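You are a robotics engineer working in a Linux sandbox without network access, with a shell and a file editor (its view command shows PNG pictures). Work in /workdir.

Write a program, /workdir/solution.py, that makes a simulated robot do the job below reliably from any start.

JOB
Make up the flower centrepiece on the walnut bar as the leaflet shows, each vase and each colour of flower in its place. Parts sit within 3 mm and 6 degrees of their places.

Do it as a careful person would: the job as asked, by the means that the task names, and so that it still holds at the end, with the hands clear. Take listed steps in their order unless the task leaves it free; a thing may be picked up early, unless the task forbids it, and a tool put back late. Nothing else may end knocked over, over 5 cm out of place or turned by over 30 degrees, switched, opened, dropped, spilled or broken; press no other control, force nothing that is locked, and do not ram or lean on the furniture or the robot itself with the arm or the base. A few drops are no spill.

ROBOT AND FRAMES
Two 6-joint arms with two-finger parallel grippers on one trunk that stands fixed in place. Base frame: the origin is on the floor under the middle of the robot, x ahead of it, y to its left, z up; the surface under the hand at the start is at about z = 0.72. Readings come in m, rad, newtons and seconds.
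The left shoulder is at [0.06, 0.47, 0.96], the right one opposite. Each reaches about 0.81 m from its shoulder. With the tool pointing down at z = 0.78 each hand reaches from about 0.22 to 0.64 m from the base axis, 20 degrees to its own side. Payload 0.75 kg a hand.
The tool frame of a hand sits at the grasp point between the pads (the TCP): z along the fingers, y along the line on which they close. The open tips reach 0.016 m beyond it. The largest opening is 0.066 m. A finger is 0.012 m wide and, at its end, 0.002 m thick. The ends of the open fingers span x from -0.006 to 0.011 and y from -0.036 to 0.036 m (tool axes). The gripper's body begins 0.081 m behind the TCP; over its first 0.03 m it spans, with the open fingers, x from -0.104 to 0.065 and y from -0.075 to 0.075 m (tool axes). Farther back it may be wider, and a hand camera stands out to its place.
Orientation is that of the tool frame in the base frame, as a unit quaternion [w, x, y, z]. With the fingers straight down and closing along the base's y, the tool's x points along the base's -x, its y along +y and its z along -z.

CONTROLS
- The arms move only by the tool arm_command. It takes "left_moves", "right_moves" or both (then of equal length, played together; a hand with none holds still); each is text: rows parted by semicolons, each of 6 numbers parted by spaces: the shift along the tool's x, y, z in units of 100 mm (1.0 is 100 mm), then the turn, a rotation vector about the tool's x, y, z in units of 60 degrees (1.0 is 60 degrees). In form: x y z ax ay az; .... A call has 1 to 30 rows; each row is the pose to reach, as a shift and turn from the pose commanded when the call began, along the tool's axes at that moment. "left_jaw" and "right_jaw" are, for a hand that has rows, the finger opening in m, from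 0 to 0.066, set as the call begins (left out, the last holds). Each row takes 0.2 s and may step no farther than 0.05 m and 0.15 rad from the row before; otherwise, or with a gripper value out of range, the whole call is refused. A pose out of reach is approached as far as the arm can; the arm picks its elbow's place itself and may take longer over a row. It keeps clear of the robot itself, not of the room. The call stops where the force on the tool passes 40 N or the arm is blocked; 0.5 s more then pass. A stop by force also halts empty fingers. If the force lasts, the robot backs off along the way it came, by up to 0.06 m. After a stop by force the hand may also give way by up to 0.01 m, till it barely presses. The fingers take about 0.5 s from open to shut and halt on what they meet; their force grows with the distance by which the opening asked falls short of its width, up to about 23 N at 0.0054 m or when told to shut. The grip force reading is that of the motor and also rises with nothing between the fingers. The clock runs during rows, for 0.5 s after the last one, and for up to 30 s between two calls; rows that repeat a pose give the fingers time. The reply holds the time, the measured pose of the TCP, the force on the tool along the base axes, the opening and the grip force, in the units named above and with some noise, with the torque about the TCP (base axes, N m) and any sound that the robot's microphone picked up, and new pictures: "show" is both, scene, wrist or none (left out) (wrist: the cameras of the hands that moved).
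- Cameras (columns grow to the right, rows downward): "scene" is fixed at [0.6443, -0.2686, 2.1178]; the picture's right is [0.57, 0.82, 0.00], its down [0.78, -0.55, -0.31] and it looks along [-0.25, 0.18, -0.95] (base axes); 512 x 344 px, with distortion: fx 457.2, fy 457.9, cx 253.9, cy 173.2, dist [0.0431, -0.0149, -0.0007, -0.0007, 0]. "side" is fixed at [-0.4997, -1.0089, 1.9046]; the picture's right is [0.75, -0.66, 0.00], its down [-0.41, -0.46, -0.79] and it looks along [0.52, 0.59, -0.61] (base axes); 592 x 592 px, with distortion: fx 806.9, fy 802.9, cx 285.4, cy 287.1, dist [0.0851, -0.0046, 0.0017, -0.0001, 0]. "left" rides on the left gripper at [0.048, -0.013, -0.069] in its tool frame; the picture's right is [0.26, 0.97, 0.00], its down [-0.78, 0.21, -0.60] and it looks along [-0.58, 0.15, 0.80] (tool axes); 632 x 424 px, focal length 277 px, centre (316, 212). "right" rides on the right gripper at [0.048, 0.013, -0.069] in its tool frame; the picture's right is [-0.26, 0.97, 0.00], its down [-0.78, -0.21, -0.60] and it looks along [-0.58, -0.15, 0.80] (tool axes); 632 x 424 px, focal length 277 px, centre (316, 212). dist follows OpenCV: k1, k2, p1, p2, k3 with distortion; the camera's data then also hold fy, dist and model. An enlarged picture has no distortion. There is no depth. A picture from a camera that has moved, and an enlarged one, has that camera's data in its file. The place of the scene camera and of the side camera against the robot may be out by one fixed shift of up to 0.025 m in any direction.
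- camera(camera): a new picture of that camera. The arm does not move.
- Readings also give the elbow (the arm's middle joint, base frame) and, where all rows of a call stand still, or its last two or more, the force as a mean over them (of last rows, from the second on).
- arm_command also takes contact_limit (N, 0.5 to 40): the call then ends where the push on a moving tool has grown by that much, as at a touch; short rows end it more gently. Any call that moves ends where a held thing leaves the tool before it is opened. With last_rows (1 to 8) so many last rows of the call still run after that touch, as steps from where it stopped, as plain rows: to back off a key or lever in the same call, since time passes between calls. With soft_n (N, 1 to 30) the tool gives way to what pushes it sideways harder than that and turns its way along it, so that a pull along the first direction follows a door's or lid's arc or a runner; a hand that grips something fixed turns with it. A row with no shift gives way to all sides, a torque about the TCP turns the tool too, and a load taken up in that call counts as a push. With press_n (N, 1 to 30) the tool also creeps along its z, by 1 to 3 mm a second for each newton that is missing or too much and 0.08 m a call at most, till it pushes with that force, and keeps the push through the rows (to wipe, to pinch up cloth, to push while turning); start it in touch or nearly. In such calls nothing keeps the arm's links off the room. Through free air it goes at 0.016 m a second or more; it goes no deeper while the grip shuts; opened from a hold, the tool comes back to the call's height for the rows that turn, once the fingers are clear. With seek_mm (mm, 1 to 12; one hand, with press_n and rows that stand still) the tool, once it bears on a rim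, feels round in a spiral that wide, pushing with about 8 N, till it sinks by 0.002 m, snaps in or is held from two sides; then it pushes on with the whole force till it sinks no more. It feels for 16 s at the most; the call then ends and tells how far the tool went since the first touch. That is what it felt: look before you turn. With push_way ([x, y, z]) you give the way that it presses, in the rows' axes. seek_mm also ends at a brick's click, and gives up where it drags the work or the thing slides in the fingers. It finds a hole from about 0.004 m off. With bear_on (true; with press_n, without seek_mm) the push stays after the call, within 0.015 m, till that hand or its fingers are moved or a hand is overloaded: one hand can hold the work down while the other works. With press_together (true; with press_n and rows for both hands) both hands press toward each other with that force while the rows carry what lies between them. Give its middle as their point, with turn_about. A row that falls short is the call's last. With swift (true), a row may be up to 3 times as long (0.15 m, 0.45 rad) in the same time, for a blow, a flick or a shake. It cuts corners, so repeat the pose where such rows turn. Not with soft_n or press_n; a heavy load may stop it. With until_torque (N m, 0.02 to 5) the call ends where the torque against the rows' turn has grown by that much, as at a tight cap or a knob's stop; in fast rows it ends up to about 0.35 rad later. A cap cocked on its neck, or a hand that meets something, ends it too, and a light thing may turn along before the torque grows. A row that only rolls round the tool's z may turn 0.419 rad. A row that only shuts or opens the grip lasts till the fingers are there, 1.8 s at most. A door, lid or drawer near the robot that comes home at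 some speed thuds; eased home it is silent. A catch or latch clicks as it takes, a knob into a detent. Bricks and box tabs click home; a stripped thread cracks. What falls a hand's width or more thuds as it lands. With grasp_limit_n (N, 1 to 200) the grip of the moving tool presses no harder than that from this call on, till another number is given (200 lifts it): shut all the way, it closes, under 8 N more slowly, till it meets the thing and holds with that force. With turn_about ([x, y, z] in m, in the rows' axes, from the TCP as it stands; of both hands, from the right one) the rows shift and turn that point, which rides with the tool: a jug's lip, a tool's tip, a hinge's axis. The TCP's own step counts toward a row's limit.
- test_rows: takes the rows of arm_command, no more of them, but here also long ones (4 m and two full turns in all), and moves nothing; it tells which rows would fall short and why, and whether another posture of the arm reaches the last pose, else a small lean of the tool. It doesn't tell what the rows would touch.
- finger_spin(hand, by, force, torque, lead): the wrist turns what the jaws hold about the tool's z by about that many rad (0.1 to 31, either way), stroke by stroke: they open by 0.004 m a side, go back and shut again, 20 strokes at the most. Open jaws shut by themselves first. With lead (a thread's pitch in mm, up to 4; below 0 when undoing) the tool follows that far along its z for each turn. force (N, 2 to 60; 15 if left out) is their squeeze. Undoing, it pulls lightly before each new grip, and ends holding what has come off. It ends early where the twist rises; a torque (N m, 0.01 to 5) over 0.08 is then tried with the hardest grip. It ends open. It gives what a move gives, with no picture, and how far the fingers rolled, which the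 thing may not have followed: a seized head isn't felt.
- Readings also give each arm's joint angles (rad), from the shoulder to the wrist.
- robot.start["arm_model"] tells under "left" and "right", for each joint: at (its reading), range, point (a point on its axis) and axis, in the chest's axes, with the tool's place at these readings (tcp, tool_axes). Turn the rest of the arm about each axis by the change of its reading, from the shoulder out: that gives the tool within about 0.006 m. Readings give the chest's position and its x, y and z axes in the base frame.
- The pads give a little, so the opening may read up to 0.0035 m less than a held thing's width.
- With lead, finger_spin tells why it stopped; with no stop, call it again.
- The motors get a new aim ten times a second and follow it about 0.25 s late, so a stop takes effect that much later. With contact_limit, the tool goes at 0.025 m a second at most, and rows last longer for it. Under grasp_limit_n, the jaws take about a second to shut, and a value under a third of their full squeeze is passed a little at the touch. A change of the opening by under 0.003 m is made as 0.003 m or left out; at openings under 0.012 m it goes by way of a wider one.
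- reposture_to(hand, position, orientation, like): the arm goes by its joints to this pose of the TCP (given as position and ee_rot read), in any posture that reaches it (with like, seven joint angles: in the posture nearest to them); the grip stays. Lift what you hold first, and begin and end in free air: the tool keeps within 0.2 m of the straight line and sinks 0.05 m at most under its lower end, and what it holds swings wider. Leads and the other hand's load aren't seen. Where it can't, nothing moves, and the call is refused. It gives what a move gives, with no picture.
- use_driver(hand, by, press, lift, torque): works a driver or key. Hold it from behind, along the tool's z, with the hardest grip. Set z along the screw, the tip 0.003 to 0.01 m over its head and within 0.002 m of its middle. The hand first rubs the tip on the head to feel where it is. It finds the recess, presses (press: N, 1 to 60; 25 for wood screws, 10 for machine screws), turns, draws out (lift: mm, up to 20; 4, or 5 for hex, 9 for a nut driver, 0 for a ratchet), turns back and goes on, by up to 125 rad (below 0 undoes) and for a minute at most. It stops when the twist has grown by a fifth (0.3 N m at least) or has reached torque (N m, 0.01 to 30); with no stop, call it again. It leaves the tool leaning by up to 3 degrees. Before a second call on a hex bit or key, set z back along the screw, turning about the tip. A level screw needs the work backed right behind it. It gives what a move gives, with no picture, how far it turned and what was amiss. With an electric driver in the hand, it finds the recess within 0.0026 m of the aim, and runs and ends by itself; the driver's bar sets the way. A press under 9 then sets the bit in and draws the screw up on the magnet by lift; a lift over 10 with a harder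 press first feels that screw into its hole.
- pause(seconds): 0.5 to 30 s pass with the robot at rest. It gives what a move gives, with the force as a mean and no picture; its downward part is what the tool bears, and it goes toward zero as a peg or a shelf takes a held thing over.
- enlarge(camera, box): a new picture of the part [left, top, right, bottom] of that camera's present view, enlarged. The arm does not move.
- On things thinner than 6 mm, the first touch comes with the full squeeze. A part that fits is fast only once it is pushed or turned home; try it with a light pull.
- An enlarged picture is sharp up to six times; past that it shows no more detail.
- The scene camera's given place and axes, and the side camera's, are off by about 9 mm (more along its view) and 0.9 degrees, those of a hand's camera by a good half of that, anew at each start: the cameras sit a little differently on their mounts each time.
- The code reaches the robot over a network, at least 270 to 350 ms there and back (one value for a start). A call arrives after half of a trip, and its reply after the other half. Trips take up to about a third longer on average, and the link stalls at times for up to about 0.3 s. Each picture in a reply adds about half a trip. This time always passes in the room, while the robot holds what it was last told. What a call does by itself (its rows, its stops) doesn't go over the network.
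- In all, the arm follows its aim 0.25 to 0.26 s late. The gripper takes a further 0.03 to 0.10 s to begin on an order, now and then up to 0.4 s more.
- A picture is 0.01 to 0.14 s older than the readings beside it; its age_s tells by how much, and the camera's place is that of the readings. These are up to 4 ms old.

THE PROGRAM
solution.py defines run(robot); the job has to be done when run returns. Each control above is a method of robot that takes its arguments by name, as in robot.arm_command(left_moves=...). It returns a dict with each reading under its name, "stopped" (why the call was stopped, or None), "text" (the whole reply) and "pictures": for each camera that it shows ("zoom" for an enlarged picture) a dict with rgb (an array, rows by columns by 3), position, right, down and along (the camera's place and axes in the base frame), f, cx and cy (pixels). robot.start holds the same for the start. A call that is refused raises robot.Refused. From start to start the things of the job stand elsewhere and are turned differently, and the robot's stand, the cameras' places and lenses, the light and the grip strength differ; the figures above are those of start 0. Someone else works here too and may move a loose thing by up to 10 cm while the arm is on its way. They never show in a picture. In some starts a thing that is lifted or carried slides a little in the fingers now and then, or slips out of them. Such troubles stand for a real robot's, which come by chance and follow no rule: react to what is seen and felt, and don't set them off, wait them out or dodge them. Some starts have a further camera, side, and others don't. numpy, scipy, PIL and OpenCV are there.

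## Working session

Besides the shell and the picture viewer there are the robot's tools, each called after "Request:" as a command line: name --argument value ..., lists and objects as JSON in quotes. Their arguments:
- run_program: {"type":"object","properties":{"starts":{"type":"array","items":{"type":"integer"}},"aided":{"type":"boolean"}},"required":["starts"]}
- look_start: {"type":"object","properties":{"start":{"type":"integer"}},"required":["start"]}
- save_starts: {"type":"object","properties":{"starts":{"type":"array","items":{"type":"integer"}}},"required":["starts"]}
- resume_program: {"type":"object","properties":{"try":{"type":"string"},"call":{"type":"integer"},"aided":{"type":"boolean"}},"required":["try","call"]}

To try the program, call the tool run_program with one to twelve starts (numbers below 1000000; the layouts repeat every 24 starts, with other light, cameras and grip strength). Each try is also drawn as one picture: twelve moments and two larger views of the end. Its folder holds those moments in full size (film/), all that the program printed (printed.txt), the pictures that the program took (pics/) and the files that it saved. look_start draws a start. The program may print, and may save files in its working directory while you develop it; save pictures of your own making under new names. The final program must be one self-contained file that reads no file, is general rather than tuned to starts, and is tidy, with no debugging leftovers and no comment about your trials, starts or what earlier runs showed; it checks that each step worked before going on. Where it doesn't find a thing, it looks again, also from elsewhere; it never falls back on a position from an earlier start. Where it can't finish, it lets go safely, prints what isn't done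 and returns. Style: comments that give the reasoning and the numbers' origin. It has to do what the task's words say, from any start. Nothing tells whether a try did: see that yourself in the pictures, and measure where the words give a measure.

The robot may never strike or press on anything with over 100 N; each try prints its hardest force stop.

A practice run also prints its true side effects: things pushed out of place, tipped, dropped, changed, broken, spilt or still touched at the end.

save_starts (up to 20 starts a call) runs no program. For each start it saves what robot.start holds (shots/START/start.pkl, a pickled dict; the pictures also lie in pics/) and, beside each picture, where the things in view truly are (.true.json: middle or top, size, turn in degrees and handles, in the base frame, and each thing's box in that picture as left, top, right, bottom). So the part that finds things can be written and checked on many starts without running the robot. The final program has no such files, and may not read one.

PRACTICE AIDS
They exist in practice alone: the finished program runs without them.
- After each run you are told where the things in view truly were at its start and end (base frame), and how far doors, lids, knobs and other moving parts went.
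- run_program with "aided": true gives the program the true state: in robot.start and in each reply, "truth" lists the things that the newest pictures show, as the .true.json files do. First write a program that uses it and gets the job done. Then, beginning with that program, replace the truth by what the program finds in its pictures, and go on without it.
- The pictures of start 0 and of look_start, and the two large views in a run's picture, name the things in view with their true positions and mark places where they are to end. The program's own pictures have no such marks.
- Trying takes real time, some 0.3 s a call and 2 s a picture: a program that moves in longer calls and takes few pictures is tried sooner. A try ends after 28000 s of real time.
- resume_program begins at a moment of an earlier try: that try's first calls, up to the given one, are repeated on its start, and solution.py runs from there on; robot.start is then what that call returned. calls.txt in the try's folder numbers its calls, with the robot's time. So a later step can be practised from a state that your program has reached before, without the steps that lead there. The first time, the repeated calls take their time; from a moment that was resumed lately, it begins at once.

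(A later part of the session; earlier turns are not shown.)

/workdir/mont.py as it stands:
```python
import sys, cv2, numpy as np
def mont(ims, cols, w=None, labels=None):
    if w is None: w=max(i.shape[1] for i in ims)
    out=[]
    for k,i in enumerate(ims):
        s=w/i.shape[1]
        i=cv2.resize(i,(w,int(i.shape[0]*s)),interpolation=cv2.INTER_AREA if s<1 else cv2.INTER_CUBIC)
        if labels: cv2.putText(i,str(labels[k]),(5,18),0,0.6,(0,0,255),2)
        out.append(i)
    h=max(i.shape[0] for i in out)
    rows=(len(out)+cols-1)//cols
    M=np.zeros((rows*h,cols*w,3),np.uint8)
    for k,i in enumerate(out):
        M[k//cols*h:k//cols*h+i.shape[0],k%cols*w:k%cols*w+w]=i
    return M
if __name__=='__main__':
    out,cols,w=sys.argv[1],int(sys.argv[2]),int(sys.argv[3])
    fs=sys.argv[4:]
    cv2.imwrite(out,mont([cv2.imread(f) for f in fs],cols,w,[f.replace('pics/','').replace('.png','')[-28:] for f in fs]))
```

Request:
run_program --starts '[9]' --aided true

```text
start 9: the program ran to its end; ended at 5 s after 6 calls; force stops 0; side effects: none; picture: runs/003_start9/film.png
truly, at the start (base frame, m): walnut bar middle [0.55, 0.026, 0.735], turned -88.0 degrees; short bud vase middle [0.505, 0.413, 0.757], turned -77.0 degrees; chrysanthemum middle [0.536, -0.291, 0.795], turned -86.0 degrees; tall bud vase middle [0.556, 0.435, 0.772], turned -118.0 degrees; chrysanthemum middle [0.597, -0.345, 0.795], turned -86.0 degrees; short bud vase middle [0.413, 0.326, 0.757], turned -92.0 degrees; chrysanthemum middle [0.479, -0.295, 0.795], turned -86.0 degrees; tall bud vase middle [0.443, 0.24, 0.772], turned -67.0 degrees; chrysanthemum middle [0.483, -0.353, 0.795], turned -86.0 degrees; short bud vase middle [0.563, 0.316,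 0.757], turned -97.0 degrees; chrysanthemum middle [0.654, -0.342, 0.795], turned -86.0 degrees; tall bud vase middle [0.612, 0.252, 0.772], turned -106.0 degrees; chrysanthemum middle [0.65, -0.284, 0.795], turned -86.0 degrees; short bud vase middle [0.548, 0.258, 0.757], turned -61.0 degrees; chrysanthemum middle [0.54, -0.349, 0.795], turned -86.0 degrees; candle cup middle [0.415, 0.075, 0.737], turned -92.0 degrees
truly, at the end (base frame, m): walnut bar middle [0.55, 0.026, 0.735], turned -88.0 degrees; short bud vase middle [0.505, 0.413, 0.757], turned -77.0 degrees; chrysanthemum middle [0.536, -0.291, 0.795], turned -86.0 degrees; tall bud vase middle [0.556, 0.435, 0.772], turned -118.0 degrees; chrysanthemum middle [0.597, -0.345, 0.795], turned -86.0 degrees; short bud vase middle [0.413, 0.326, 0.757], turned -92.0 degrees; chrysanthemum middle [0.479, -0.295, 0.795], turned -86.0 degrees; tall bud vase middle [0.443, 0.24, 0.772], turned -67.0 degrees; chrysanthemum middle [0.483, -0.353, 0.795], turned -86.0 degrees; short bud vase middle [0.563, 0.316, 0.757], turned -97.0 degrees; chrysanthemum middle [0.654, -0.342, 0.795], turned -86.0 degrees; tall bud vase middle [0.612, 0.252, 0.772], turned -106.0 degrees; chrysanthemum middle [0.65, -0.284, 0.795], turned -86.0 degrees; short bud vase middle [0.548, 0.258, 0.757], turned -61.0 degrees; chrysanthemum middle [0.54, -0.349, 0.795], turned -86.0 degrees; candle cup middle [0.415, 0.075, 0.737], turned -92.0 degrees
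: array([-0.9733,  0.1055, -0.2038]), 'along': array([ 0.2026, -0.022 , -0.979 ]), 'f': 1435.5, 'cx': 304.1, 'cy': 391.2, 'age_s': 0.037} (346, 512, 3)
[{'name': 'walnut bar', 'centre': [0.55, 0.026, 0.735], 'size': [0.37, 0.12, 0.03], 'yaw': -88.0, 'tilt': 0, 'foot_top_z': [0.72, 0.75]}, {'name': 'short bud vase', 'centre': [0.505, 0.413, 0.757], 'size': [0.026, 0.026, 0.075], 'yaw': -77.0, 'tilt': 0, 'foot_top_z': [0.72, 0.795]}, {'name': 'chrysanthemum', 'centre': [0.536, -0.291, 0.795], 'size': [0.042, 0.042, 0.134], 'yaw': -86.0, 'tilt': 3, 'foot_top_z': [0.727, 0.864]}, {'name': 'tall bud vase', 'centre': [0.556, 0.435, 0.772], 'size': [0.026, 0.026, 0.105], 'yaw': -118.0, 'tilt': 0, 'foot_top_z': [0.72, 0.825]}, {'name': 'chrysanthemum', 'centre': [0.597, -0.345, 0.795], 'size': [0.042, 0.042, 0.134], 'yaw': -86.0, 'tilt': 3, 'foot_top_z': [0.727, 0.864]}, {'name': 'short bud vase', 'centre': [0.413, 0.326, 0.757], 'size': [0.026, 0.026, 0.075], 'yaw': -92.0, 'tilt': 0, 'foot_top_z': [0.72, 0.795]}, {'name': 'chrysanthemum', 'centre': [0.479, -0.295, 0.795], 'size': [0.042, 0.042, 0.134], 'yaw': -86.0, 'tilt': 3, 'foot_top_z': [0.727, 0.864]}, {'name': 'tall bud vase', 'centre': [0.443, 0.24, 0.772], 'size': [0.026, 0.026, 0.105], 'yaw': -67.0, 'tilt': 0, 'foot_top_z': [0.72, 0.825]}, {'name': 'chrysanthemum', 'centre': [0.483, -0.353, 0.795], 'size': [0.042, 0.042, 0.134], 'yaw': -86.0, 'tilt': 3, 'foot_top_z': [0.727, 0.864]}, {'name': 'short bud vase', 'centre': [0.563, 0.316, 0.757], 'size': [0.026, 0.026, 0.075], 'yaw': -97.0, 'tilt': 0, 'foot_top_z': [0.72, 0.795]}, {'name': 'chrysanthemum', 'centre': [0.654, -0.342, 0.795], 'size': [0.042, 0.042, 0.134], 'yaw': -86.0, 'tilt': 3, 'foot_top_z': [0.727, 0.864]}, {'name': 'tall bud vase', 'centre': [0.612, 0.252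, 0.772], 'size': [0.026, 0.026, 0.105], 'yaw': -106.0, 'tilt': 0, 'foot_top_z': [0.72, 0.825]}, {'name': 'chrysanthemum', 'centre': [0.65, -0.284, 0.795], 'size': [0.042, 0.042, 0.134], 'yaw': -86.0, 'tilt': 3, 'foot_top_z': [0.727, 0.864]}, {'name': 'short bud vase', 'centre': [0.548, 0.258, 0.757], 'size': [0.026, 0.026, 0.075], 'yaw': -61.0, 'tilt': 0, 'foot_top_z': [0.72, 0.795]}, {'name': 'chrysanthemum', 'centre': [0.54, -0.349, 0.795], 'size': [0.042, 0.042, 0.134], 'yaw': -86.0, 'tilt': 3, 'foot_top_z': [0.727, 0.864]}, {'name': 'candle cup', 'centre': [0.415, 0.075, 0.737], 'size': [0.046, 0.046, 0.035], 'yaw': -92.0, 'tilt': 0, 'foot_top_z': [0.72, 0.755]}]
['Refused', 'start']
```

```bash
cd /workdir; ls -R runs/003_start9; head -c 4500 runs/003_start9/printed.txt; cat runs/003_start9/calls.txt
```

```text
runs/003_start9:
calls.txt
film
film.png
pics
printed.txt
solution.py

runs/003_start9/film:
00_0s.png
01_0s.png
02_0s.png
03_0s.png
04_0s.png
05_0s.png
06_5s.png
07_5s.png
08_5s.png
09_5s.png
10_5s.png
11_5s.png

runs/003_start9/pics:
000_left.json
000_left.png
000_right.json
000_right.png
000_scene.json
000_scene.png
000_side.json
000_side.png
001_left.json
001_left.png
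002_left.json
002_left.png
003_zoom.json
003_zoom.png
004_zoom.json
004_zoom.png
005_zoom.json
005_zoom.png
006_zoom.json
006_zoom.png
time: 2.1
left_position: [0.3618, 0.0495, 0.9945]
left_ee_rot: [0.253, 0.085, 0.964, -0.016]
left_force: [1.0, -2.6, -0.2]
left_mean force: [1.64, -2.6, 0.39]
left_wrist_torque: [0.03, 0.03, 0.03]
left_grip_width: 0.0659
left_grasp_force: 0.1
left_joint angles: [1.103, 0.353, 0.0, 1.395, -0.461, 1.124, 1.072]
left_elbow: [0.1322, 0.3279, 1.2209]
right_position: [0.3218, -0.145, 1.0353]
right_ee_rot: [-0.008, -0.002, 1.0, -0.007]
right_force: [-1.5, -1.1, -1.1]
right_mean force: [-0.56, -0.28, -0.45]
right_wrist_torque: [0.01, -0.03, -0.01]
right_grip_width: 0.0659
right_grasp_force: 0.0
right_joint angles: [0.89, 0.213, 0.0, 1.377, 0.003, 1.574, 0.887]
right_elbow: [0.1361, -0.3749, 1.241]
left joints allow a turn about the tool's z of: [4.014, -1.92]
chest position: [0.0001, 0.0001, 0.96]
chest axes: [[1.0, 0.0, 0.0], [0.0, 1.0, 0.0], [0.0, 0.0, 1.0]]
taken
1.92 times; it has an f, cx and cy of its own
{'position': array([0.2859, 0.0491, 1.0326]), 'right': array([-0.0541,  0.9921, -0.1137]), 'down': array([0.4104, 0.1259, 0.9031]), 'along': array([ 0.9103,  0.0021, -0.414 ]), 'f': 530.6, 'cx': 317.9, 'cy': 215.8, 'age_s': 0.025} (424, 632, 3) dict_keys(['stopped', 'text', '1.92 times; it has an f, cx and cy of its own', 'truth', 'pictures'])
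2.15 times; it has an f, cx and cy of its own
{'position': array([0.3445, 0.0189, 1.8117]), 'right': array([-0.1078, -0.9942,  0.    ]), 'down': array([-0.9733,  0.1055, -0.2038]), 'along': array([ 0.2026, -0.022 , -0.979 ]), 'f': 886.6, 'cx': 370.2, 'cy': 222.2, 'age_s': 0.025} (346, 512, 3)
3.48 times; it has an f, cx and cy of its own
{'position': array([0.3445, 0.0189, 1.8117]), 'right': array([-0.1078, -0.9942,  0.    ]), 'down': array([-0.9733,  0.1055, -0.2038]), 'along': array([ 0.2026, -0.022 , -0.979 ]), 'f': 1435.5, 'cx': 649.0, 'cy': 390.9, 'age_s': 0.033} (346, 512, 3)
3.48 times; it has an f, cx and cy of its own
{'position': array([0.3445, 0.0189, 1.8117]), 'right': array([-0.1078, -0.9942,  0.    ]), 'down': array([-0.9733,  0.1055, -0.2038]), 'along': array([ 0.2026, -0.022 , -0.979 ]), 'f': 1435.5, 'cx': 304.1, 'cy': 391.2, 'age_s': 0.037} (346, 512, 3)
[{'name': 'walnut bar', 'centre': [0.55, 0.026, 0.735], 'size': [0.37, 0.12, 0.03], 'yaw': -88.0, 'tilt': 0, 'foot_top_z': [0.72, 0.75]}, {'name': 'short bud vase', 'centre': [0.505, 0.413, 0.757], 'size': [0.026, 0.026, 0.075], 'yaw': -77.0, 'tilt': 0, 'foot_top_z': [0.72, 0.795]}, {'name': 'chrysanthemum', 'centre': [0.536, -0.291, 0.795], 'size': [0.042, 0.042, 0.134], 'yaw': -86.0, 'tilt': 3, 'foot_top_z': [0.727, 0.864]}, {'name': 'tall bud vase', 'centre': [0.556, 0.435, 0.772], 'size': [0.026, 0.026, 0.105], 'yaw': -118.0, 'tilt': 0, 'foot_top_z': [0.72, 0.825]}, {'name': 'chrysanthemum', 'centre': [0.597, -0.345, 0.795], 'size': [0.042, 0.042, 0.134], 'yaw': -86.0, 'tilt': 3, 'foot_top_z': [0.727, 0.864]}, {'name': 'short bud vase', 'centre': [0.413, 0.326, 0.757], 'size': [0.026, 0.026, 0.075], 'yaw': -92.0, 'tilt': 0, 'foot_top_z': [0.72, 0.795]}, {'name': 'chrysanthemum', 'centre': [0.479, -0.295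, 0.795], 'size': [0.042, 0.042, 0.134], 'yaw': -86.0, 'tilt': 3, 'foot_top_z': [0.727, 0.864]}, {'name': 'tall bud vase', 'centre': [0.443, 0.24, 0.772], 'size': [0.026, 0.026, 0.105], 'yaw': -67.0, 'tilt': 0, 'foot_top_z': [0.72, 0.825]}, {'name': 'chrysanthemum', 'centre': [0.483, -0.353, 0.795], 'size': [0.042, 0.042, 0.134], 'yaw': -86.0, 'tilt': 3, 'foot_top_z': [0.727, 0.864]}, {'name': 'short bud vase', 'centre': [0.563, 0.316, 0.757], 'size': [0.026, 0.026, 0.075], 'yaw': -97.0, 'tilt': 0, 'foot_top_z': [0.72, 0.795]}, {'name': 'chrysanthemum', 'centre': [0.654, -0.342, 0.795], 'size': [0.042, 0.042, 0.134], 'yaw': -86.0, 'tilt': 3, 'foot_top_z': [0.727, 0.864]}, {'name': 'tall bud vase', 'centre': [0.612, 0.252, 0.772], 'size': [0.026, 0.026, 0.105], 'yaw': -106.0, 'tilt': 0, 'foot_top_z': [0.72, 0.825]}, {'name': 'chrysanthemum', 'centre': [0.65, -0.284, 0.795], 'size': [0.042, 0.042, 0.134], 'yaw': -86.0, 'tilt': 3, 'foot_top_z': [0.727, 0.864]}, {'name': 'short bud vase', 'centre': [0.548, 0.258, 0.757], 'size': [0.026, 0.026, 0.075], 'yaw': -61.0, 'tilt': 0, 'foot_top_z': [0.72, 0.795]}, {'name': 'chrysanthemum', 'centre': [0.54, -0.349, 0.795], 'size': [0.042, 0.042, 0.134], 'yaw': -86.0, 'tilt': 3, 'foot_top_z': [0.727, 0.864]}, {'name': 'candle cup', 'centre': [0.415, 0.075, 0.737], 'size': [0.046, 0.046, 0.035], 'yaw': -92.0, 'tilt': 0, 'foot_top_z': [0.72, 0.755]}]
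['Refused', 'start']
1 2.1 s arm_command
2 2.7 s camera
3 3.2 s enlarge
4 3.7 s enlarge
5 4.3 s enlarge
6 4.8 s enlarge
```

View /workdir/runs/003_start9/pics/002_left.png

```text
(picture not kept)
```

View /workdir/runs/003_start9/pics/003_zoom.png

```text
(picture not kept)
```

View /workdir/runs/003_start9/film.png

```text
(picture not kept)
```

```bash
cd /workdir; cat > solution.py <<'E'
import numpy as np, cv2
from scipy.spatial.transform import Rotation as Rot
def pose(r,h):
    q=r[h+'_ee_rot']; return np.array(r[h+'_position']), Rot.from_quat([q[1],q[2],q[3],q[0]]).as_matrix()
def go(robot,r,h,p,R,**k):
    p0,R0=pose(r,h)
    d=R0.T@(np.array(p)-p0); rv=Rot.from_matrix(R0.T@R).as_rotvec()
    n=int(max(np.linalg.norm(d)/0.04,np.linalg.norm(rv)/0.12))+1
    rows=';'.join(' '.join('%.4f'%v for v in list(d*10*i/n)+list(rv/(np.pi/3)*i/n)) for i in list(range(1,n+1))+[n,n])
    return robot.arm_command(**{h+'_moves':rows},**k)
def run(robot):
    r=robot.start
    D=np.diag([-1.,1,-1])
    R=Rot.from_euler('y',-25,degrees=True).as_matrix()@D
    r=go(robot,r,'right',[0.3,-0.35,1.05],D)
    for y in (0.22,0.10,-0.02):
        r=go(robot,r,'left',[0.55,y,0.93],Rot.from_euler('z',-10,degrees=True).as_matrix()@R,show='wrist')
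        robot.enlarge(camera='left',box=[200,40,420,188])
        robot.enlarge(camera='left',box=[200,140,420,288])
E
```

```text
(no output)
```

Request:
run_program --starts '[9]'

```text
start 9: the program ran to its end; ended at 13 s after 10 calls; force stops 0; side effects: none; picture: runs/004_start9/film.png
truly, at the start (base frame, m): walnut bar middle [0.55, 0.026, 0.735], turned -88.0 degrees; short bud vase middle [0.505, 0.413, 0.757], turned -77.0 degrees; chrysanthemum middle [0.536, -0.291, 0.795], turned -86.0 degrees; tall bud vase middle [0.556, 0.435, 0.772], turned -118.0 degrees; chrysanthemum middle [0.597, -0.345, 0.795], turned -86.0 degrees; short bud vase middle [0.413, 0.326, 0.757], turned -92.0 degrees; chrysanthemum middle [0.479, -0.295, 0.795], turned -86.0 degrees; tall bud vase middle [0.443, 0.24, 0.772], turned -67.0 degrees; chrysanthemum middle [0.483, -0.353, 0.795], turned -86.0 degrees; short bud vase middle [0.563, 0.316, 0.757], turned -97.0 degrees; chrysanthemum middle [0.654, -0.342, 0.795], turned -86.0 degrees; tall bud vase middle [0.612, 0.252, 0.772], turned -106.0 degrees; chrysanthemum middle [0.65, -0.284, 0.795], turned -86.0 degrees; short bud vase middle [0.548, 0.258, 0.757], turned -61.0 degrees; chrysanthemum middle [0.54, -0.349, 0.795], turned -86.0 degrees; candle cup middle [0.415, 0.075, 0.737], turned -92.0 degrees
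truly, at the end (base frame, m): walnut bar middle [0.55, 0.026, 0.735], turned -88.0 degrees; short bud vase middle [0.505, 0.413, 0.757], turned -77.0 degrees; chrysanthemum middle [0.536, -0.291, 0.795], turned -86.0 degrees; tall bud vase middle [0.556, 0.435, 0.772], turned -118.0 degrees; chrysanthemum middle [0.597, -0.345, 0.795], turned -86.0 degrees; short bud vase middle [0.413, 0.326, 0.757], turned -92.0 degrees; chrysanthemum middle [0.479, -0.295, 0.795], turned -86.0 degrees; tall bud vase middle [0.443, 0.24, 0.772], turned -67.0 degrees; chrysanthemum middle [0.483, -0.353, 0.795], turned -86.0 degrees; short bud vase middle [0.563, 0.316, 0.757], turned -97.0 degrees; chrysanthemum middle [0.654, -0.342, 0.795], turned -86.0 degrees; tall bud vase middle [0.612, 0.252, 0.772], turned -106.0 degrees; chrysanthemum middle [0.65, -0.284, 0.795], turned -86.0 degrees; short bud vase middle [0.548, 0.258, 0.757], turned -61.0 degrees; chrysanthemum middle [0.54, -0.349, 0.795], turned -86.0 degrees; candle cup middle [0.415, 0.075, 0.737], turned -92.0 degrees
```

```bash
cd /workdir; ls runs/004_start9/pics/*.png; python3 -c "
import cv2,glob
from mont import mont
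fs=sorted(glob.glob('runs/004_start9/pics/*zoom.png'))
fs=[fs[i] for i in (1,3,5,0,2,4)]
cv2.imwrite('v/m.png',mont([cv2.imread(f)[::-1,::-1].copy() for f in fs],3))
"
```

```text
runs/004_start9/pics/000_left.png
runs/004_start9/pics/000_right.png
runs/004_start9/pics/000_scene.png
runs/004_start9/pics/000_side.png
runs/004_start9/pics/002_left.png
runs/004_start9/pics/003_zoom.png
runs/004_start9/pics/005_zoom.png
runs/004_start9/pics/006_left.png
runs/004_start9/pics/007_zoom.png
runs/004_start9/pics/008_zoom.png
runs/004_start9/pics/009_left.png
runs/004_start9/pics/011_zoom.png
runs/004_start9/pics/012_zoom.png
```

View /workdir/v/m.png

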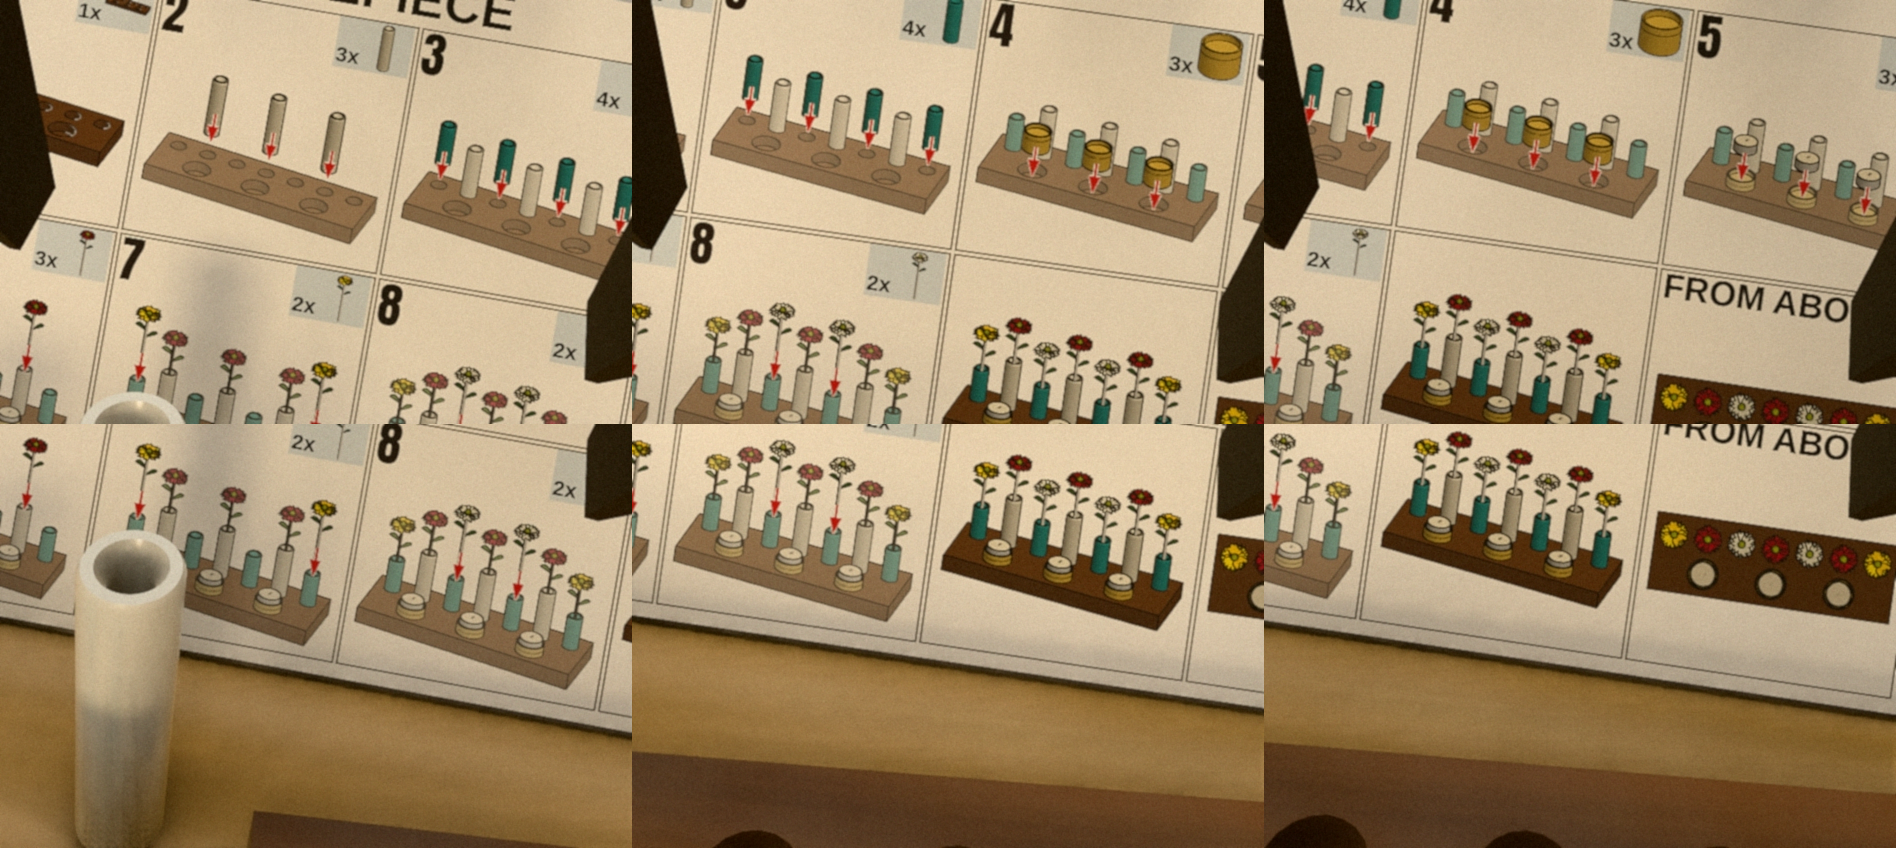

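```bash
cd /workdir
cat > solution.py <<'E'
import numpy as np, cv2
from scipy.spatial.transform import Rotation as Rot
def pose(r,h):
    q=r[h+'_ee_rot']; return np.array(r[h+'_position']), Rot.from_quat([q[1],q[2],q[3],q[0]]).as_matrix()
def go(robot,r,h,p,R,**k):
    p0,R0=pose(r,h)
    d=R0.T@(np.array(p)-p0); rv=Rot.from_matrix(R0.T@R).as_rotvec()
    n=int(max(np.linalg.norm(d)/0.04,np.linalg.norm(rv)/0.12))+1
    rows=';'.join(' '.join('%.4f'%v for v in list(d*10*i/n)+list(rv/(np.pi/3)*i/n)) for i in list(range(1,n+1))+[n,n])
    r=robot.arm_command(**{h+'_moves':rows},**k)
    print(h,p,r[h+'_position'],r[h+'_joint angles'],r['stopped'])
    return r
def zoom(robot,r,h,P,size):
    c=r['pictures'][h]; d=np.array(P)-c['position']; z=d@c['along']
    u=c['cx']+c['f']*(d@c['right'])/z; v=c['cy']+c['f']*(d@c['down'])/z
    s=c['f']*size/z/2
    b=[max(0,u-s*1.5),max(0,v-s),min(632,u+s*1.5),min(424,v+s)]
    robot.enlarge(camera=h,box=[int(x) for x in b])
D=np.diag([-1.,1,-1])
def ori(yaw,pitch): return Rot.from_euler('z',yaw,degrees=True).as_matrix()@Rot.from_euler('y',-pitch,degrees=True).as_matrix()@D
def run(robot):
    r=robot.start
    r=go(robot,r,'left',[0.36,0.2,1.05],ori(-30,0))
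    r=go(robot,r,'right',[0.36,-0.33,1.0],ori(10,30))
    r=go(robot,r,'right',[0.42,-0.32,0.85],ori(10,45),show='wrist')
    zoom(robot,r,'right',[0.48,-0.32,0.82],0.12)
    r=go(robot,r,'right',[0.42,-0.295,0.85],ori(10,45),show='wrist',right_jaw=0)
    r=go(robot,r,'right',[0.42,-0.295,0.95],ori(10,45),show='wrist',right_jaw=0.03)
    r=go(robot,r,'right',[0.50,-0.30,0.93],ori(10,0),show='wrist',right_jaw=0.066)
    r=go(robot,r,'right',[0.36,-0.33,1.0],ori(10,0))
    r=go(robot,r,'left',[0.42,0.11,0.82],ori(-30,0),show='wrist')
    zoom(robot,r,'left',[0.415,0.075,0.75],0.08)
    zoom(robot,r,'left',[0.42,0.145,0.73],0.08)
    r=go(robot,r,'left',[0.53,0.05,0.82],ori(-30,0),show='wrist')
    zoom(robot,r,'left',[0.55,0.026,0.75],0.12)
    r=go(robot,r,'left',[0.53,0.05,0.9],ori(-30,0))
    r=go(robot,r,'left',[0.47,0.24,0.87],ori(-30,-15),show='wrist')
    zoom(robot,r,'left',[0.443,0.24,0.825],0.05)
E
```

```text
(no output)
```

Request:
run_program --starts '[33]'

```text
start 33: the program ran to its end; ended at 27 s after 16 calls; force stops 0; side effects: none; picture: runs/005_start33/film.png
truly, at the start (base frame, m): walnut bar middle [0.55, 0.026, 0.735], turned -88.0 degrees; short bud vase middle [0.505, 0.413, 0.757], turned -77.0 degrees; chrysanthemum middle [0.536, -0.291, 0.795], turned -86.0 degrees; tall bud vase middle [0.556, 0.435, 0.772], turned -118.0 degrees; chrysanthemum middle [0.597, -0.345, 0.795], turned -86.0 degrees; short bud vase middle [0.413, 0.326, 0.757], turned -92.0 degrees; chrysanthemum middle [0.479, -0.295, 0.795], turned -86.0 degrees; tall bud vase middle [0.443, 0.24, 0.772], turned -67.0 degrees; chrysanthemum middle [0.483, -0.353, 0.795], turned -86.0 degrees; short bud vase middle [0.563, 0.316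, 0.757], turned -97.0 degrees; chrysanthemum middle [0.654, -0.342, 0.795], turned -86.0 degrees; tall bud vase middle [0.612, 0.252, 0.772], turned -106.0 degrees; chrysanthemum middle [0.65, -0.284, 0.795], turned -86.0 degrees; short bud vase middle [0.548, 0.258, 0.757], turned -61.0 degrees; chrysanthemum middle [0.54, -0.349, 0.795], turned -86.0 degrees; candle cup middle [0.415, 0.075, 0.737], turned -92.0 degrees
truly, at the end (base frame, m): walnut bar middle [0.55, 0.026, 0.735], turned -88.0 degrees; short bud vase middle [0.505, 0.413, 0.757], turned -77.0 degrees; chrysanthemum middle [0.536, -0.291, 0.795], turned -86.0 degrees; tall bud vase middle [0.556, 0.435, 0.772], turned -118.0 degrees; chrysanthemum middle [0.597, -0.345, 0.795], turned -86.0 degrees; short bud vase middle [0.413, 0.326, 0.757], turned -92.0 degrees; chrysanthemum middle [0.479, -0.295, 0.795], turned -86.0 degrees; tall bud vase middle [0.443, 0.24, 0.772], turned -67.0 degrees; chrysanthemum middle [0.483, -0.353, 0.795], turned -86.0 degrees; short bud vase middle [0.563, 0.316, 0.757], turned -97.0 degrees; chrysanthemum middle [0.654, -0.342, 0.795], turned -86.0 degrees; tall bud vase middle [0.612, 0.252, 0.772], turned -106.0 degrees; chrysanthemum middle [0.65, -0.284, 0.795], turned -86.0 degrees; short bud vase middle [0.548, 0.258, 0.757], turned -61.0 degrees; chrysanthemum middle [0.54, -0.349, 0.795], turned -86.0 degrees; candle cup middle [0.415, 0.075, 0.737], turned -92.0 degrees
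left [0.36, 0.2, 1.05] [0.3589, 0.1979, 1.0449] [0.737, 0.162, 0.0, 1.415, 0.003, 1.58, 0.215] None
right [0.36, -0.33, 1.0] [0.3599, -0.3271, 1.0004] [0.553, -0.36, 0.0, 2.229, -0.255, 0.794, 0.517] None
right [0.42, -0.32, 0.85] [0.4219, -0.3186, 0.8558] [0.513, 0.124, 0.0, 2.461, -2.307, 0.312, 2.564] None
right [0.42, -0.295, 0.85] [0.4184, -0.3005, 0.8458] [0.59, 0.173, 0.0, 2.429, -2.124, 0.351, 2.466] None
right [0.42, -0.295, 0.95] [0.4193, -0.2966, 0.9431] [0.599, -0.106, 0.0, 2.313, -0.969, 0.368, 1.251] None
right [0.5, -0.3, 0.93] [0.4986, -0.2939, 0.9351] [0.379, 0.431, 0.0, 1.386, 0.005, 1.314, 0.187] None
right [0.36, -0.33, 1.0] [0.3656, -0.3318, 0.9982] [0.426, -0.056, 0.0, 1.845, -0.002, 1.353, 0.255] None
left [0.42, 0.11, 0.82] [0.4242, 0.1126, 0.8262] [0.775, 0.688, 0.0, 1.326, 0.002, 1.114, 0.246] None
left [0.53, 0.05, 0.82] [0.501, 0.0601, 0.8197] [0.749, 1.23, 0.0, 0.288, 0.002, 1.623, 0.225] None
left [0.53, 0.05, 0.9] [0.5013, 0.0604, 0.8235] [0.747, 1.241, 0.0, 0.255, 0.002, 1.646, 0.225] None
left [0.47, 0.24, 0.87] [0.4715, 0.2409, 0.8624] [0.508, 0.7, 0.0, 1.196, 0.0, 1.51, -0.012] None
```

```bash
cd /workdir; python3 mont.py v/m.png 3 632 $(ls runs/005_start33/pics/*.png | grep -v 000_)
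```

```text
(no output)
```

View /workdir/v/m.png

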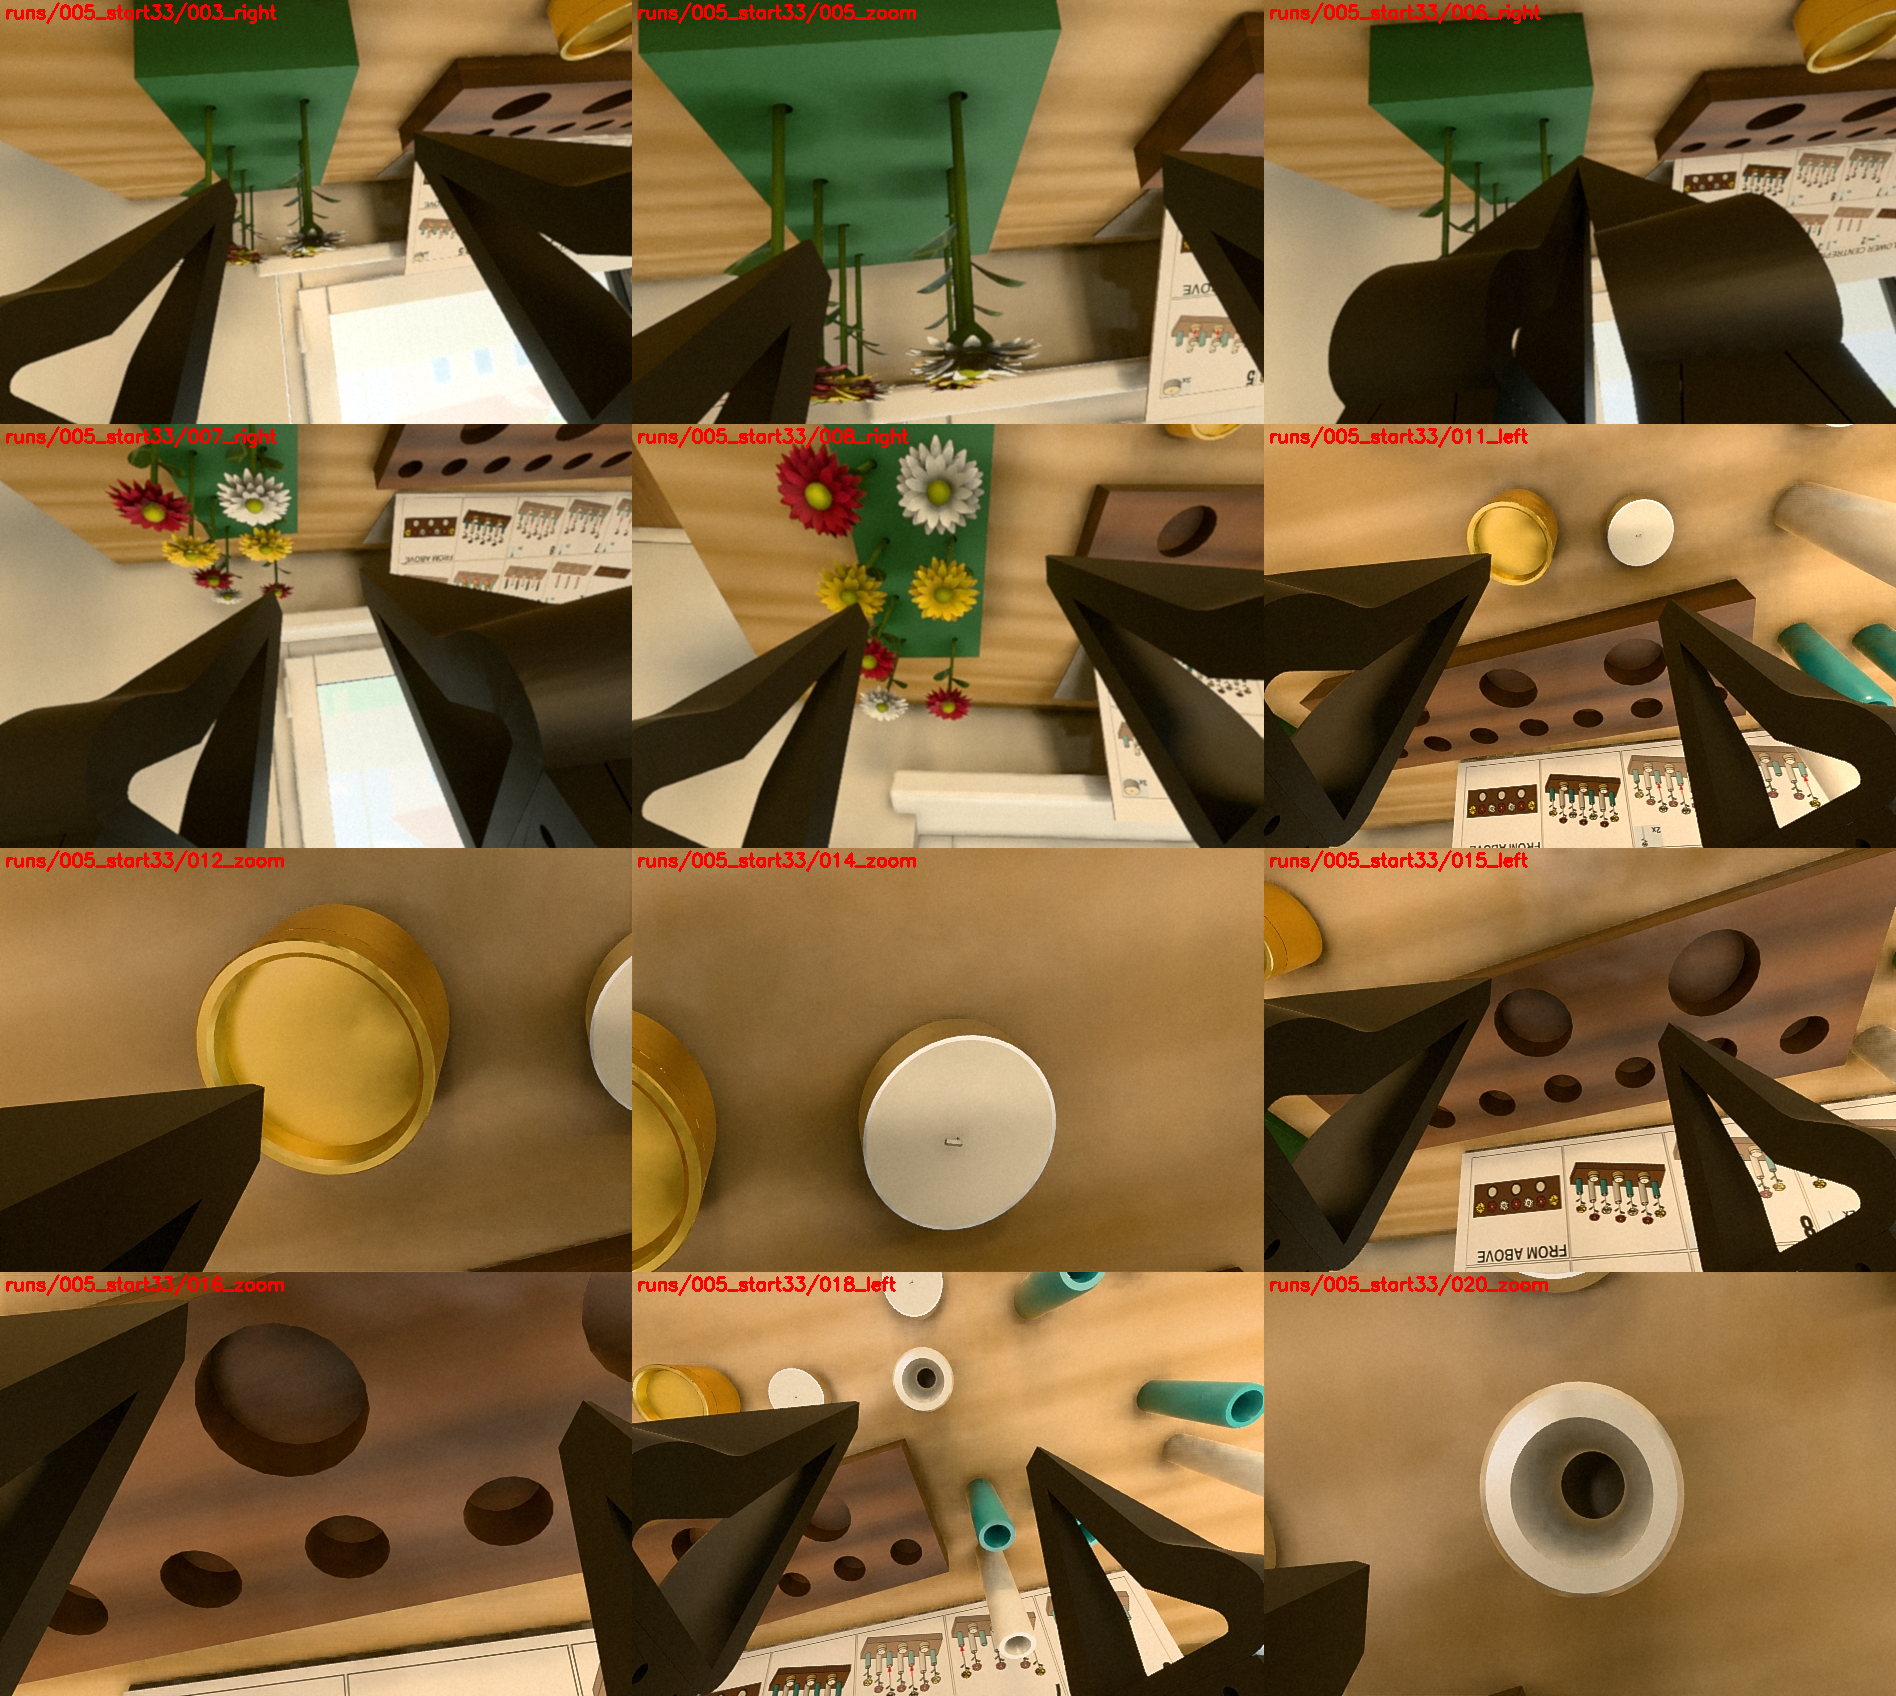

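```bash
cd /workdir; python3 mont.py v/m1.png 4 470 $(for i in 12 13 14 15 16 17 18 19 20 21 22 23; do echo shots/$i/pics/000_scene.png; done); cat > stats.py <<'E'
import json,glob,pickle,numpy as np
np.set_printoptions(precision=2,suppress=True,linewidth=200)
L=np.array([.06,.47]);Rr=np.array([.06,-.47])
for s in range(24):
    T={}
    for f in glob.glob(f'shots/{s}/pics/*.true.json'):
        for t in json.load(open(f))['things']:
            T[(t['name'],tuple(t['centre']))]=t
    d=pickle.load(open(f'shots/{s}/start.pkl','rb'))
    names={}
    for (n,c),t in T.items(): names.setdefault(n,[]).append(t)
    b=names['walnut bar'][0]; a=np.radians(b['yaw']); ex=np.array([np.cos(a),np.sin(a)]); ey=np.array([-ex[1],ex[0]])
    S=np.array([b['centre'][:2]+ex*k*0.05+ey*0.03 for k in range(-3,4)])
    V=np.array([t['centre'][:2] for t in names['short bud vase']+names['tall bud vase']]); F=np.array([t['centre'][:2] for t in names['chrysanthemum']])
    dv=np.linalg.norm(V[:,None]-V,axis=2)+np.eye(7)
    sc=d['pictures']['scene']
    rv=np.linalg.norm(V-L,axis=1); rf=np.linalg.norm(F-Rr,axis=1)
    print(s,'L',np.linalg.norm(S-L,axis=1)[[0,3,6]],'R',np.linalg.norm(S-Rr,axis=1)[[0,3,6]],'V %.2f %.2f gap %.3f'%(rv.min(),rv.max(),dv.min()),'F %.2f %.2f'%(rf.min(),rf.max()),names['chrysanthemum'][0]['yaw'],'cam',sc['position'],int(sc['f']),sc['rgb'].shape[:2], d['pictures']['left']['f'],d['pictures']['left']['rgb'].shape[:2])
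E
python3 stats.py
```

```text
0 L [0.55 0.67 0.8 ] R [0.73 0.63 0.56] V 0.30 0.56 gap 0.057 F 0.27 0.43 -117.0 cam [ 0.64 -0.27  2.12] 457 (344, 512) 277.0 (424, 632)
1 L [0.71 0.79 0.9 ] R [0.8  0.69 0.61] V 0.47 0.75 gap 0.073 F 0.40 0.58 -99.0 cam [0.24 0.2  1.74] 278 (344, 512) 277.0 (424, 632)
2 L [0.6  0.67 0.77] R [0.75 0.62 0.5 ] V 0.23 0.51 gap 0.067 F 0.32 0.50 -106.0 cam [ 0.75 -0.05  1.72] 405 (344, 512) 277.0 (424, 632)
3 L [0.59 0.7  0.82] R [0.72 0.62 0.54] V 0.38 0.57 gap 0.070 F 0.28 0.46 -91.0 cam [0.59 0.12 1.76] 269 (344, 512) 277.0 (424, 632)
4 L [0.58 0.69 0.81] R [0.76 0.65 0.58] V 0.27 0.56 gap 0.053 F 0.29 0.46 -116.0 cam [ 0.61 -0.02  1.77] 388 (344, 512) 277.0 (424, 632)
5 L [0.59 0.67 0.76] R [0.75 0.62 0.5 ] V 0.28 0.56 gap 0.056 F 0.28 0.46 -91.0 cam [-0.13  0.02  2.06] 457 (344, 512) 277.0 (424, 632)
6 L [0.54 0.65 0.78] R [0.74 0.64 0.56] V 0.36 0.53 gap 0.055 F 0.28 0.46 -97.0 cam [ 0.19 -0.01  1.81] 254 (344, 512) 277.0 (424, 632)
7 L [0.68 0.75 0.84] R [0.82 0.7  0.6 ] V 0.50 0.71 gap 0.047 F 0.39 0.55 -119.0 cam [0.42 0.07 1.83] 317 (344, 512) 277.0 (424, 632)
8 L [0.61 0.68 0.78] R [0.76 0.63 0.51] V 0.41 0.56 gap 0.047 F 0.33 0.51 -86.0 cam [ 0.65 -0.06  1.73] 430 (344, 512) 277.0 (424, 632)
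9 L [0.59 0.68 0.79] R [0.83 0.72 0.63] V 0.38 0.59 gap 0.056 F 0.44 0.62 -86.0 cam [0.34 0.02 1.81] 413 (344, 512) 277.0 (424, 632)
10 L [0.58 0.66 0.76] R [0.76 0.63 0.52] V 0.37 0.54 gap 0.059 F 0.34 0.52 -98.0 cam [0.1  0.1  1.81] 358 (344, 512) 277.0 (424, 632)
11 L [0.6  0.68 0.78] R [0.75 0.62 0.51] V 0.35 0.56 gap 0.053 F 0.28 0.45 -96.0 cam [0.56 0.06 1.78] 303 (344, 512) 277.0 (424, 632)
12 L [0.61 0.7  0.8 ] R [0.76 0.63 0.53] V 0.29 0.56 gap 0.058 F 0.23 0.41 -82.0 cam [0.04 0.05 2.08] 457 (344, 512) 277.0 (424, 632)
13 L [0.61 0.69 0.8 ] R [0.74 0.61 0.5 ] V 0.28 0.53 gap 0.053 F 0.27 0.45 -87.0 cam [ 0.07 -0.11  1.74] 411 (344, 512) 277.0 (424, 632)
14 L [0.6  0.68 0.78] R [0.76 0.63 0.51] V 0.37 0.54 gap 0.047 F 0.24 0.42 -93.0 cam [0.37 0.06 1.79] 290 (344, 512) 277.0 (424, 632)
15 L [0.58 0.66 0.76] R [0.8  0.68 0.57] V 0.41 0.56 gap 0.048 F 0.37 0.55 -94.0 cam [ 0.47 -0.09  2.17] 432 (344, 512) 277.0 (424, 632)
16 L [0.54 0.66 0.79] R [0.74 0.64 0.57] V 0.33 0.57 gap 0.047 F 0.28 0.45 -84.0 cam [0.02 0.23 2.11] 389 (344, 512) 277.0 (424, 632)
17 L [0.6  0.7  0.83] R [0.74 0.64 0.56] V 0.36 0.55 gap 0.053 F 0.33 0.49 -123.0 cam [0.17 0.02 1.81] 406 (344, 512) 277.0 (424, 632)
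18 L [0.55 0.68 0.81] R [0.71 0.62 0.56] V 0.24 0.57 gap 0.052 F 0.32 0.50 -84.0 cam [-0.04 -0.03  2.06] 457 (344, 512) 277.0 (424, 632)
19 L [0.58 0.67 0.78] R [0.72 0.6  0.49] V 0.40 0.57 gap 0.047 F 0.26 0.43 -70.0 cam [0.17 0.04 1.8 ] 293 (344, 512) 277.0 (424, 632)
20 L [0.54 0.64 0.76] R [0.73 0.6  0.5 ] V 0.37 0.55 gap 0.057 F 0.25 0.43 -94.0 cam [0.61 0.14 2.14] 389 (344, 512) 277.0 (424, 632)
21 L [0.54 0.67 0.81] R [0.71 0.62 0.56] V 0.32 0.57 gap 0.054 F 0.27 0.45 -86.0 cam [0.55 0.06 1.8 ] 277 (344, 512) 277.0 (424, 632)
22 L [0.76 0.83 0.92] R [0.81 0.71 0.62] V 0.49 0.71 gap 0.057 F 0.44 0.63 -66.0 cam [ 0.15 -0.12  1.8 ] 440 (344, 512) 277.0 (424, 632)
23 L [0.58 0.68 0.79] R [0.77 0.66 0.57] V 0.32 0.56 gap 0.057 F 0.35 0.53 -88.0 cam [ 0.72 -0.05  1.75] 410 (344, 512) 277.0 (424, 632)
```

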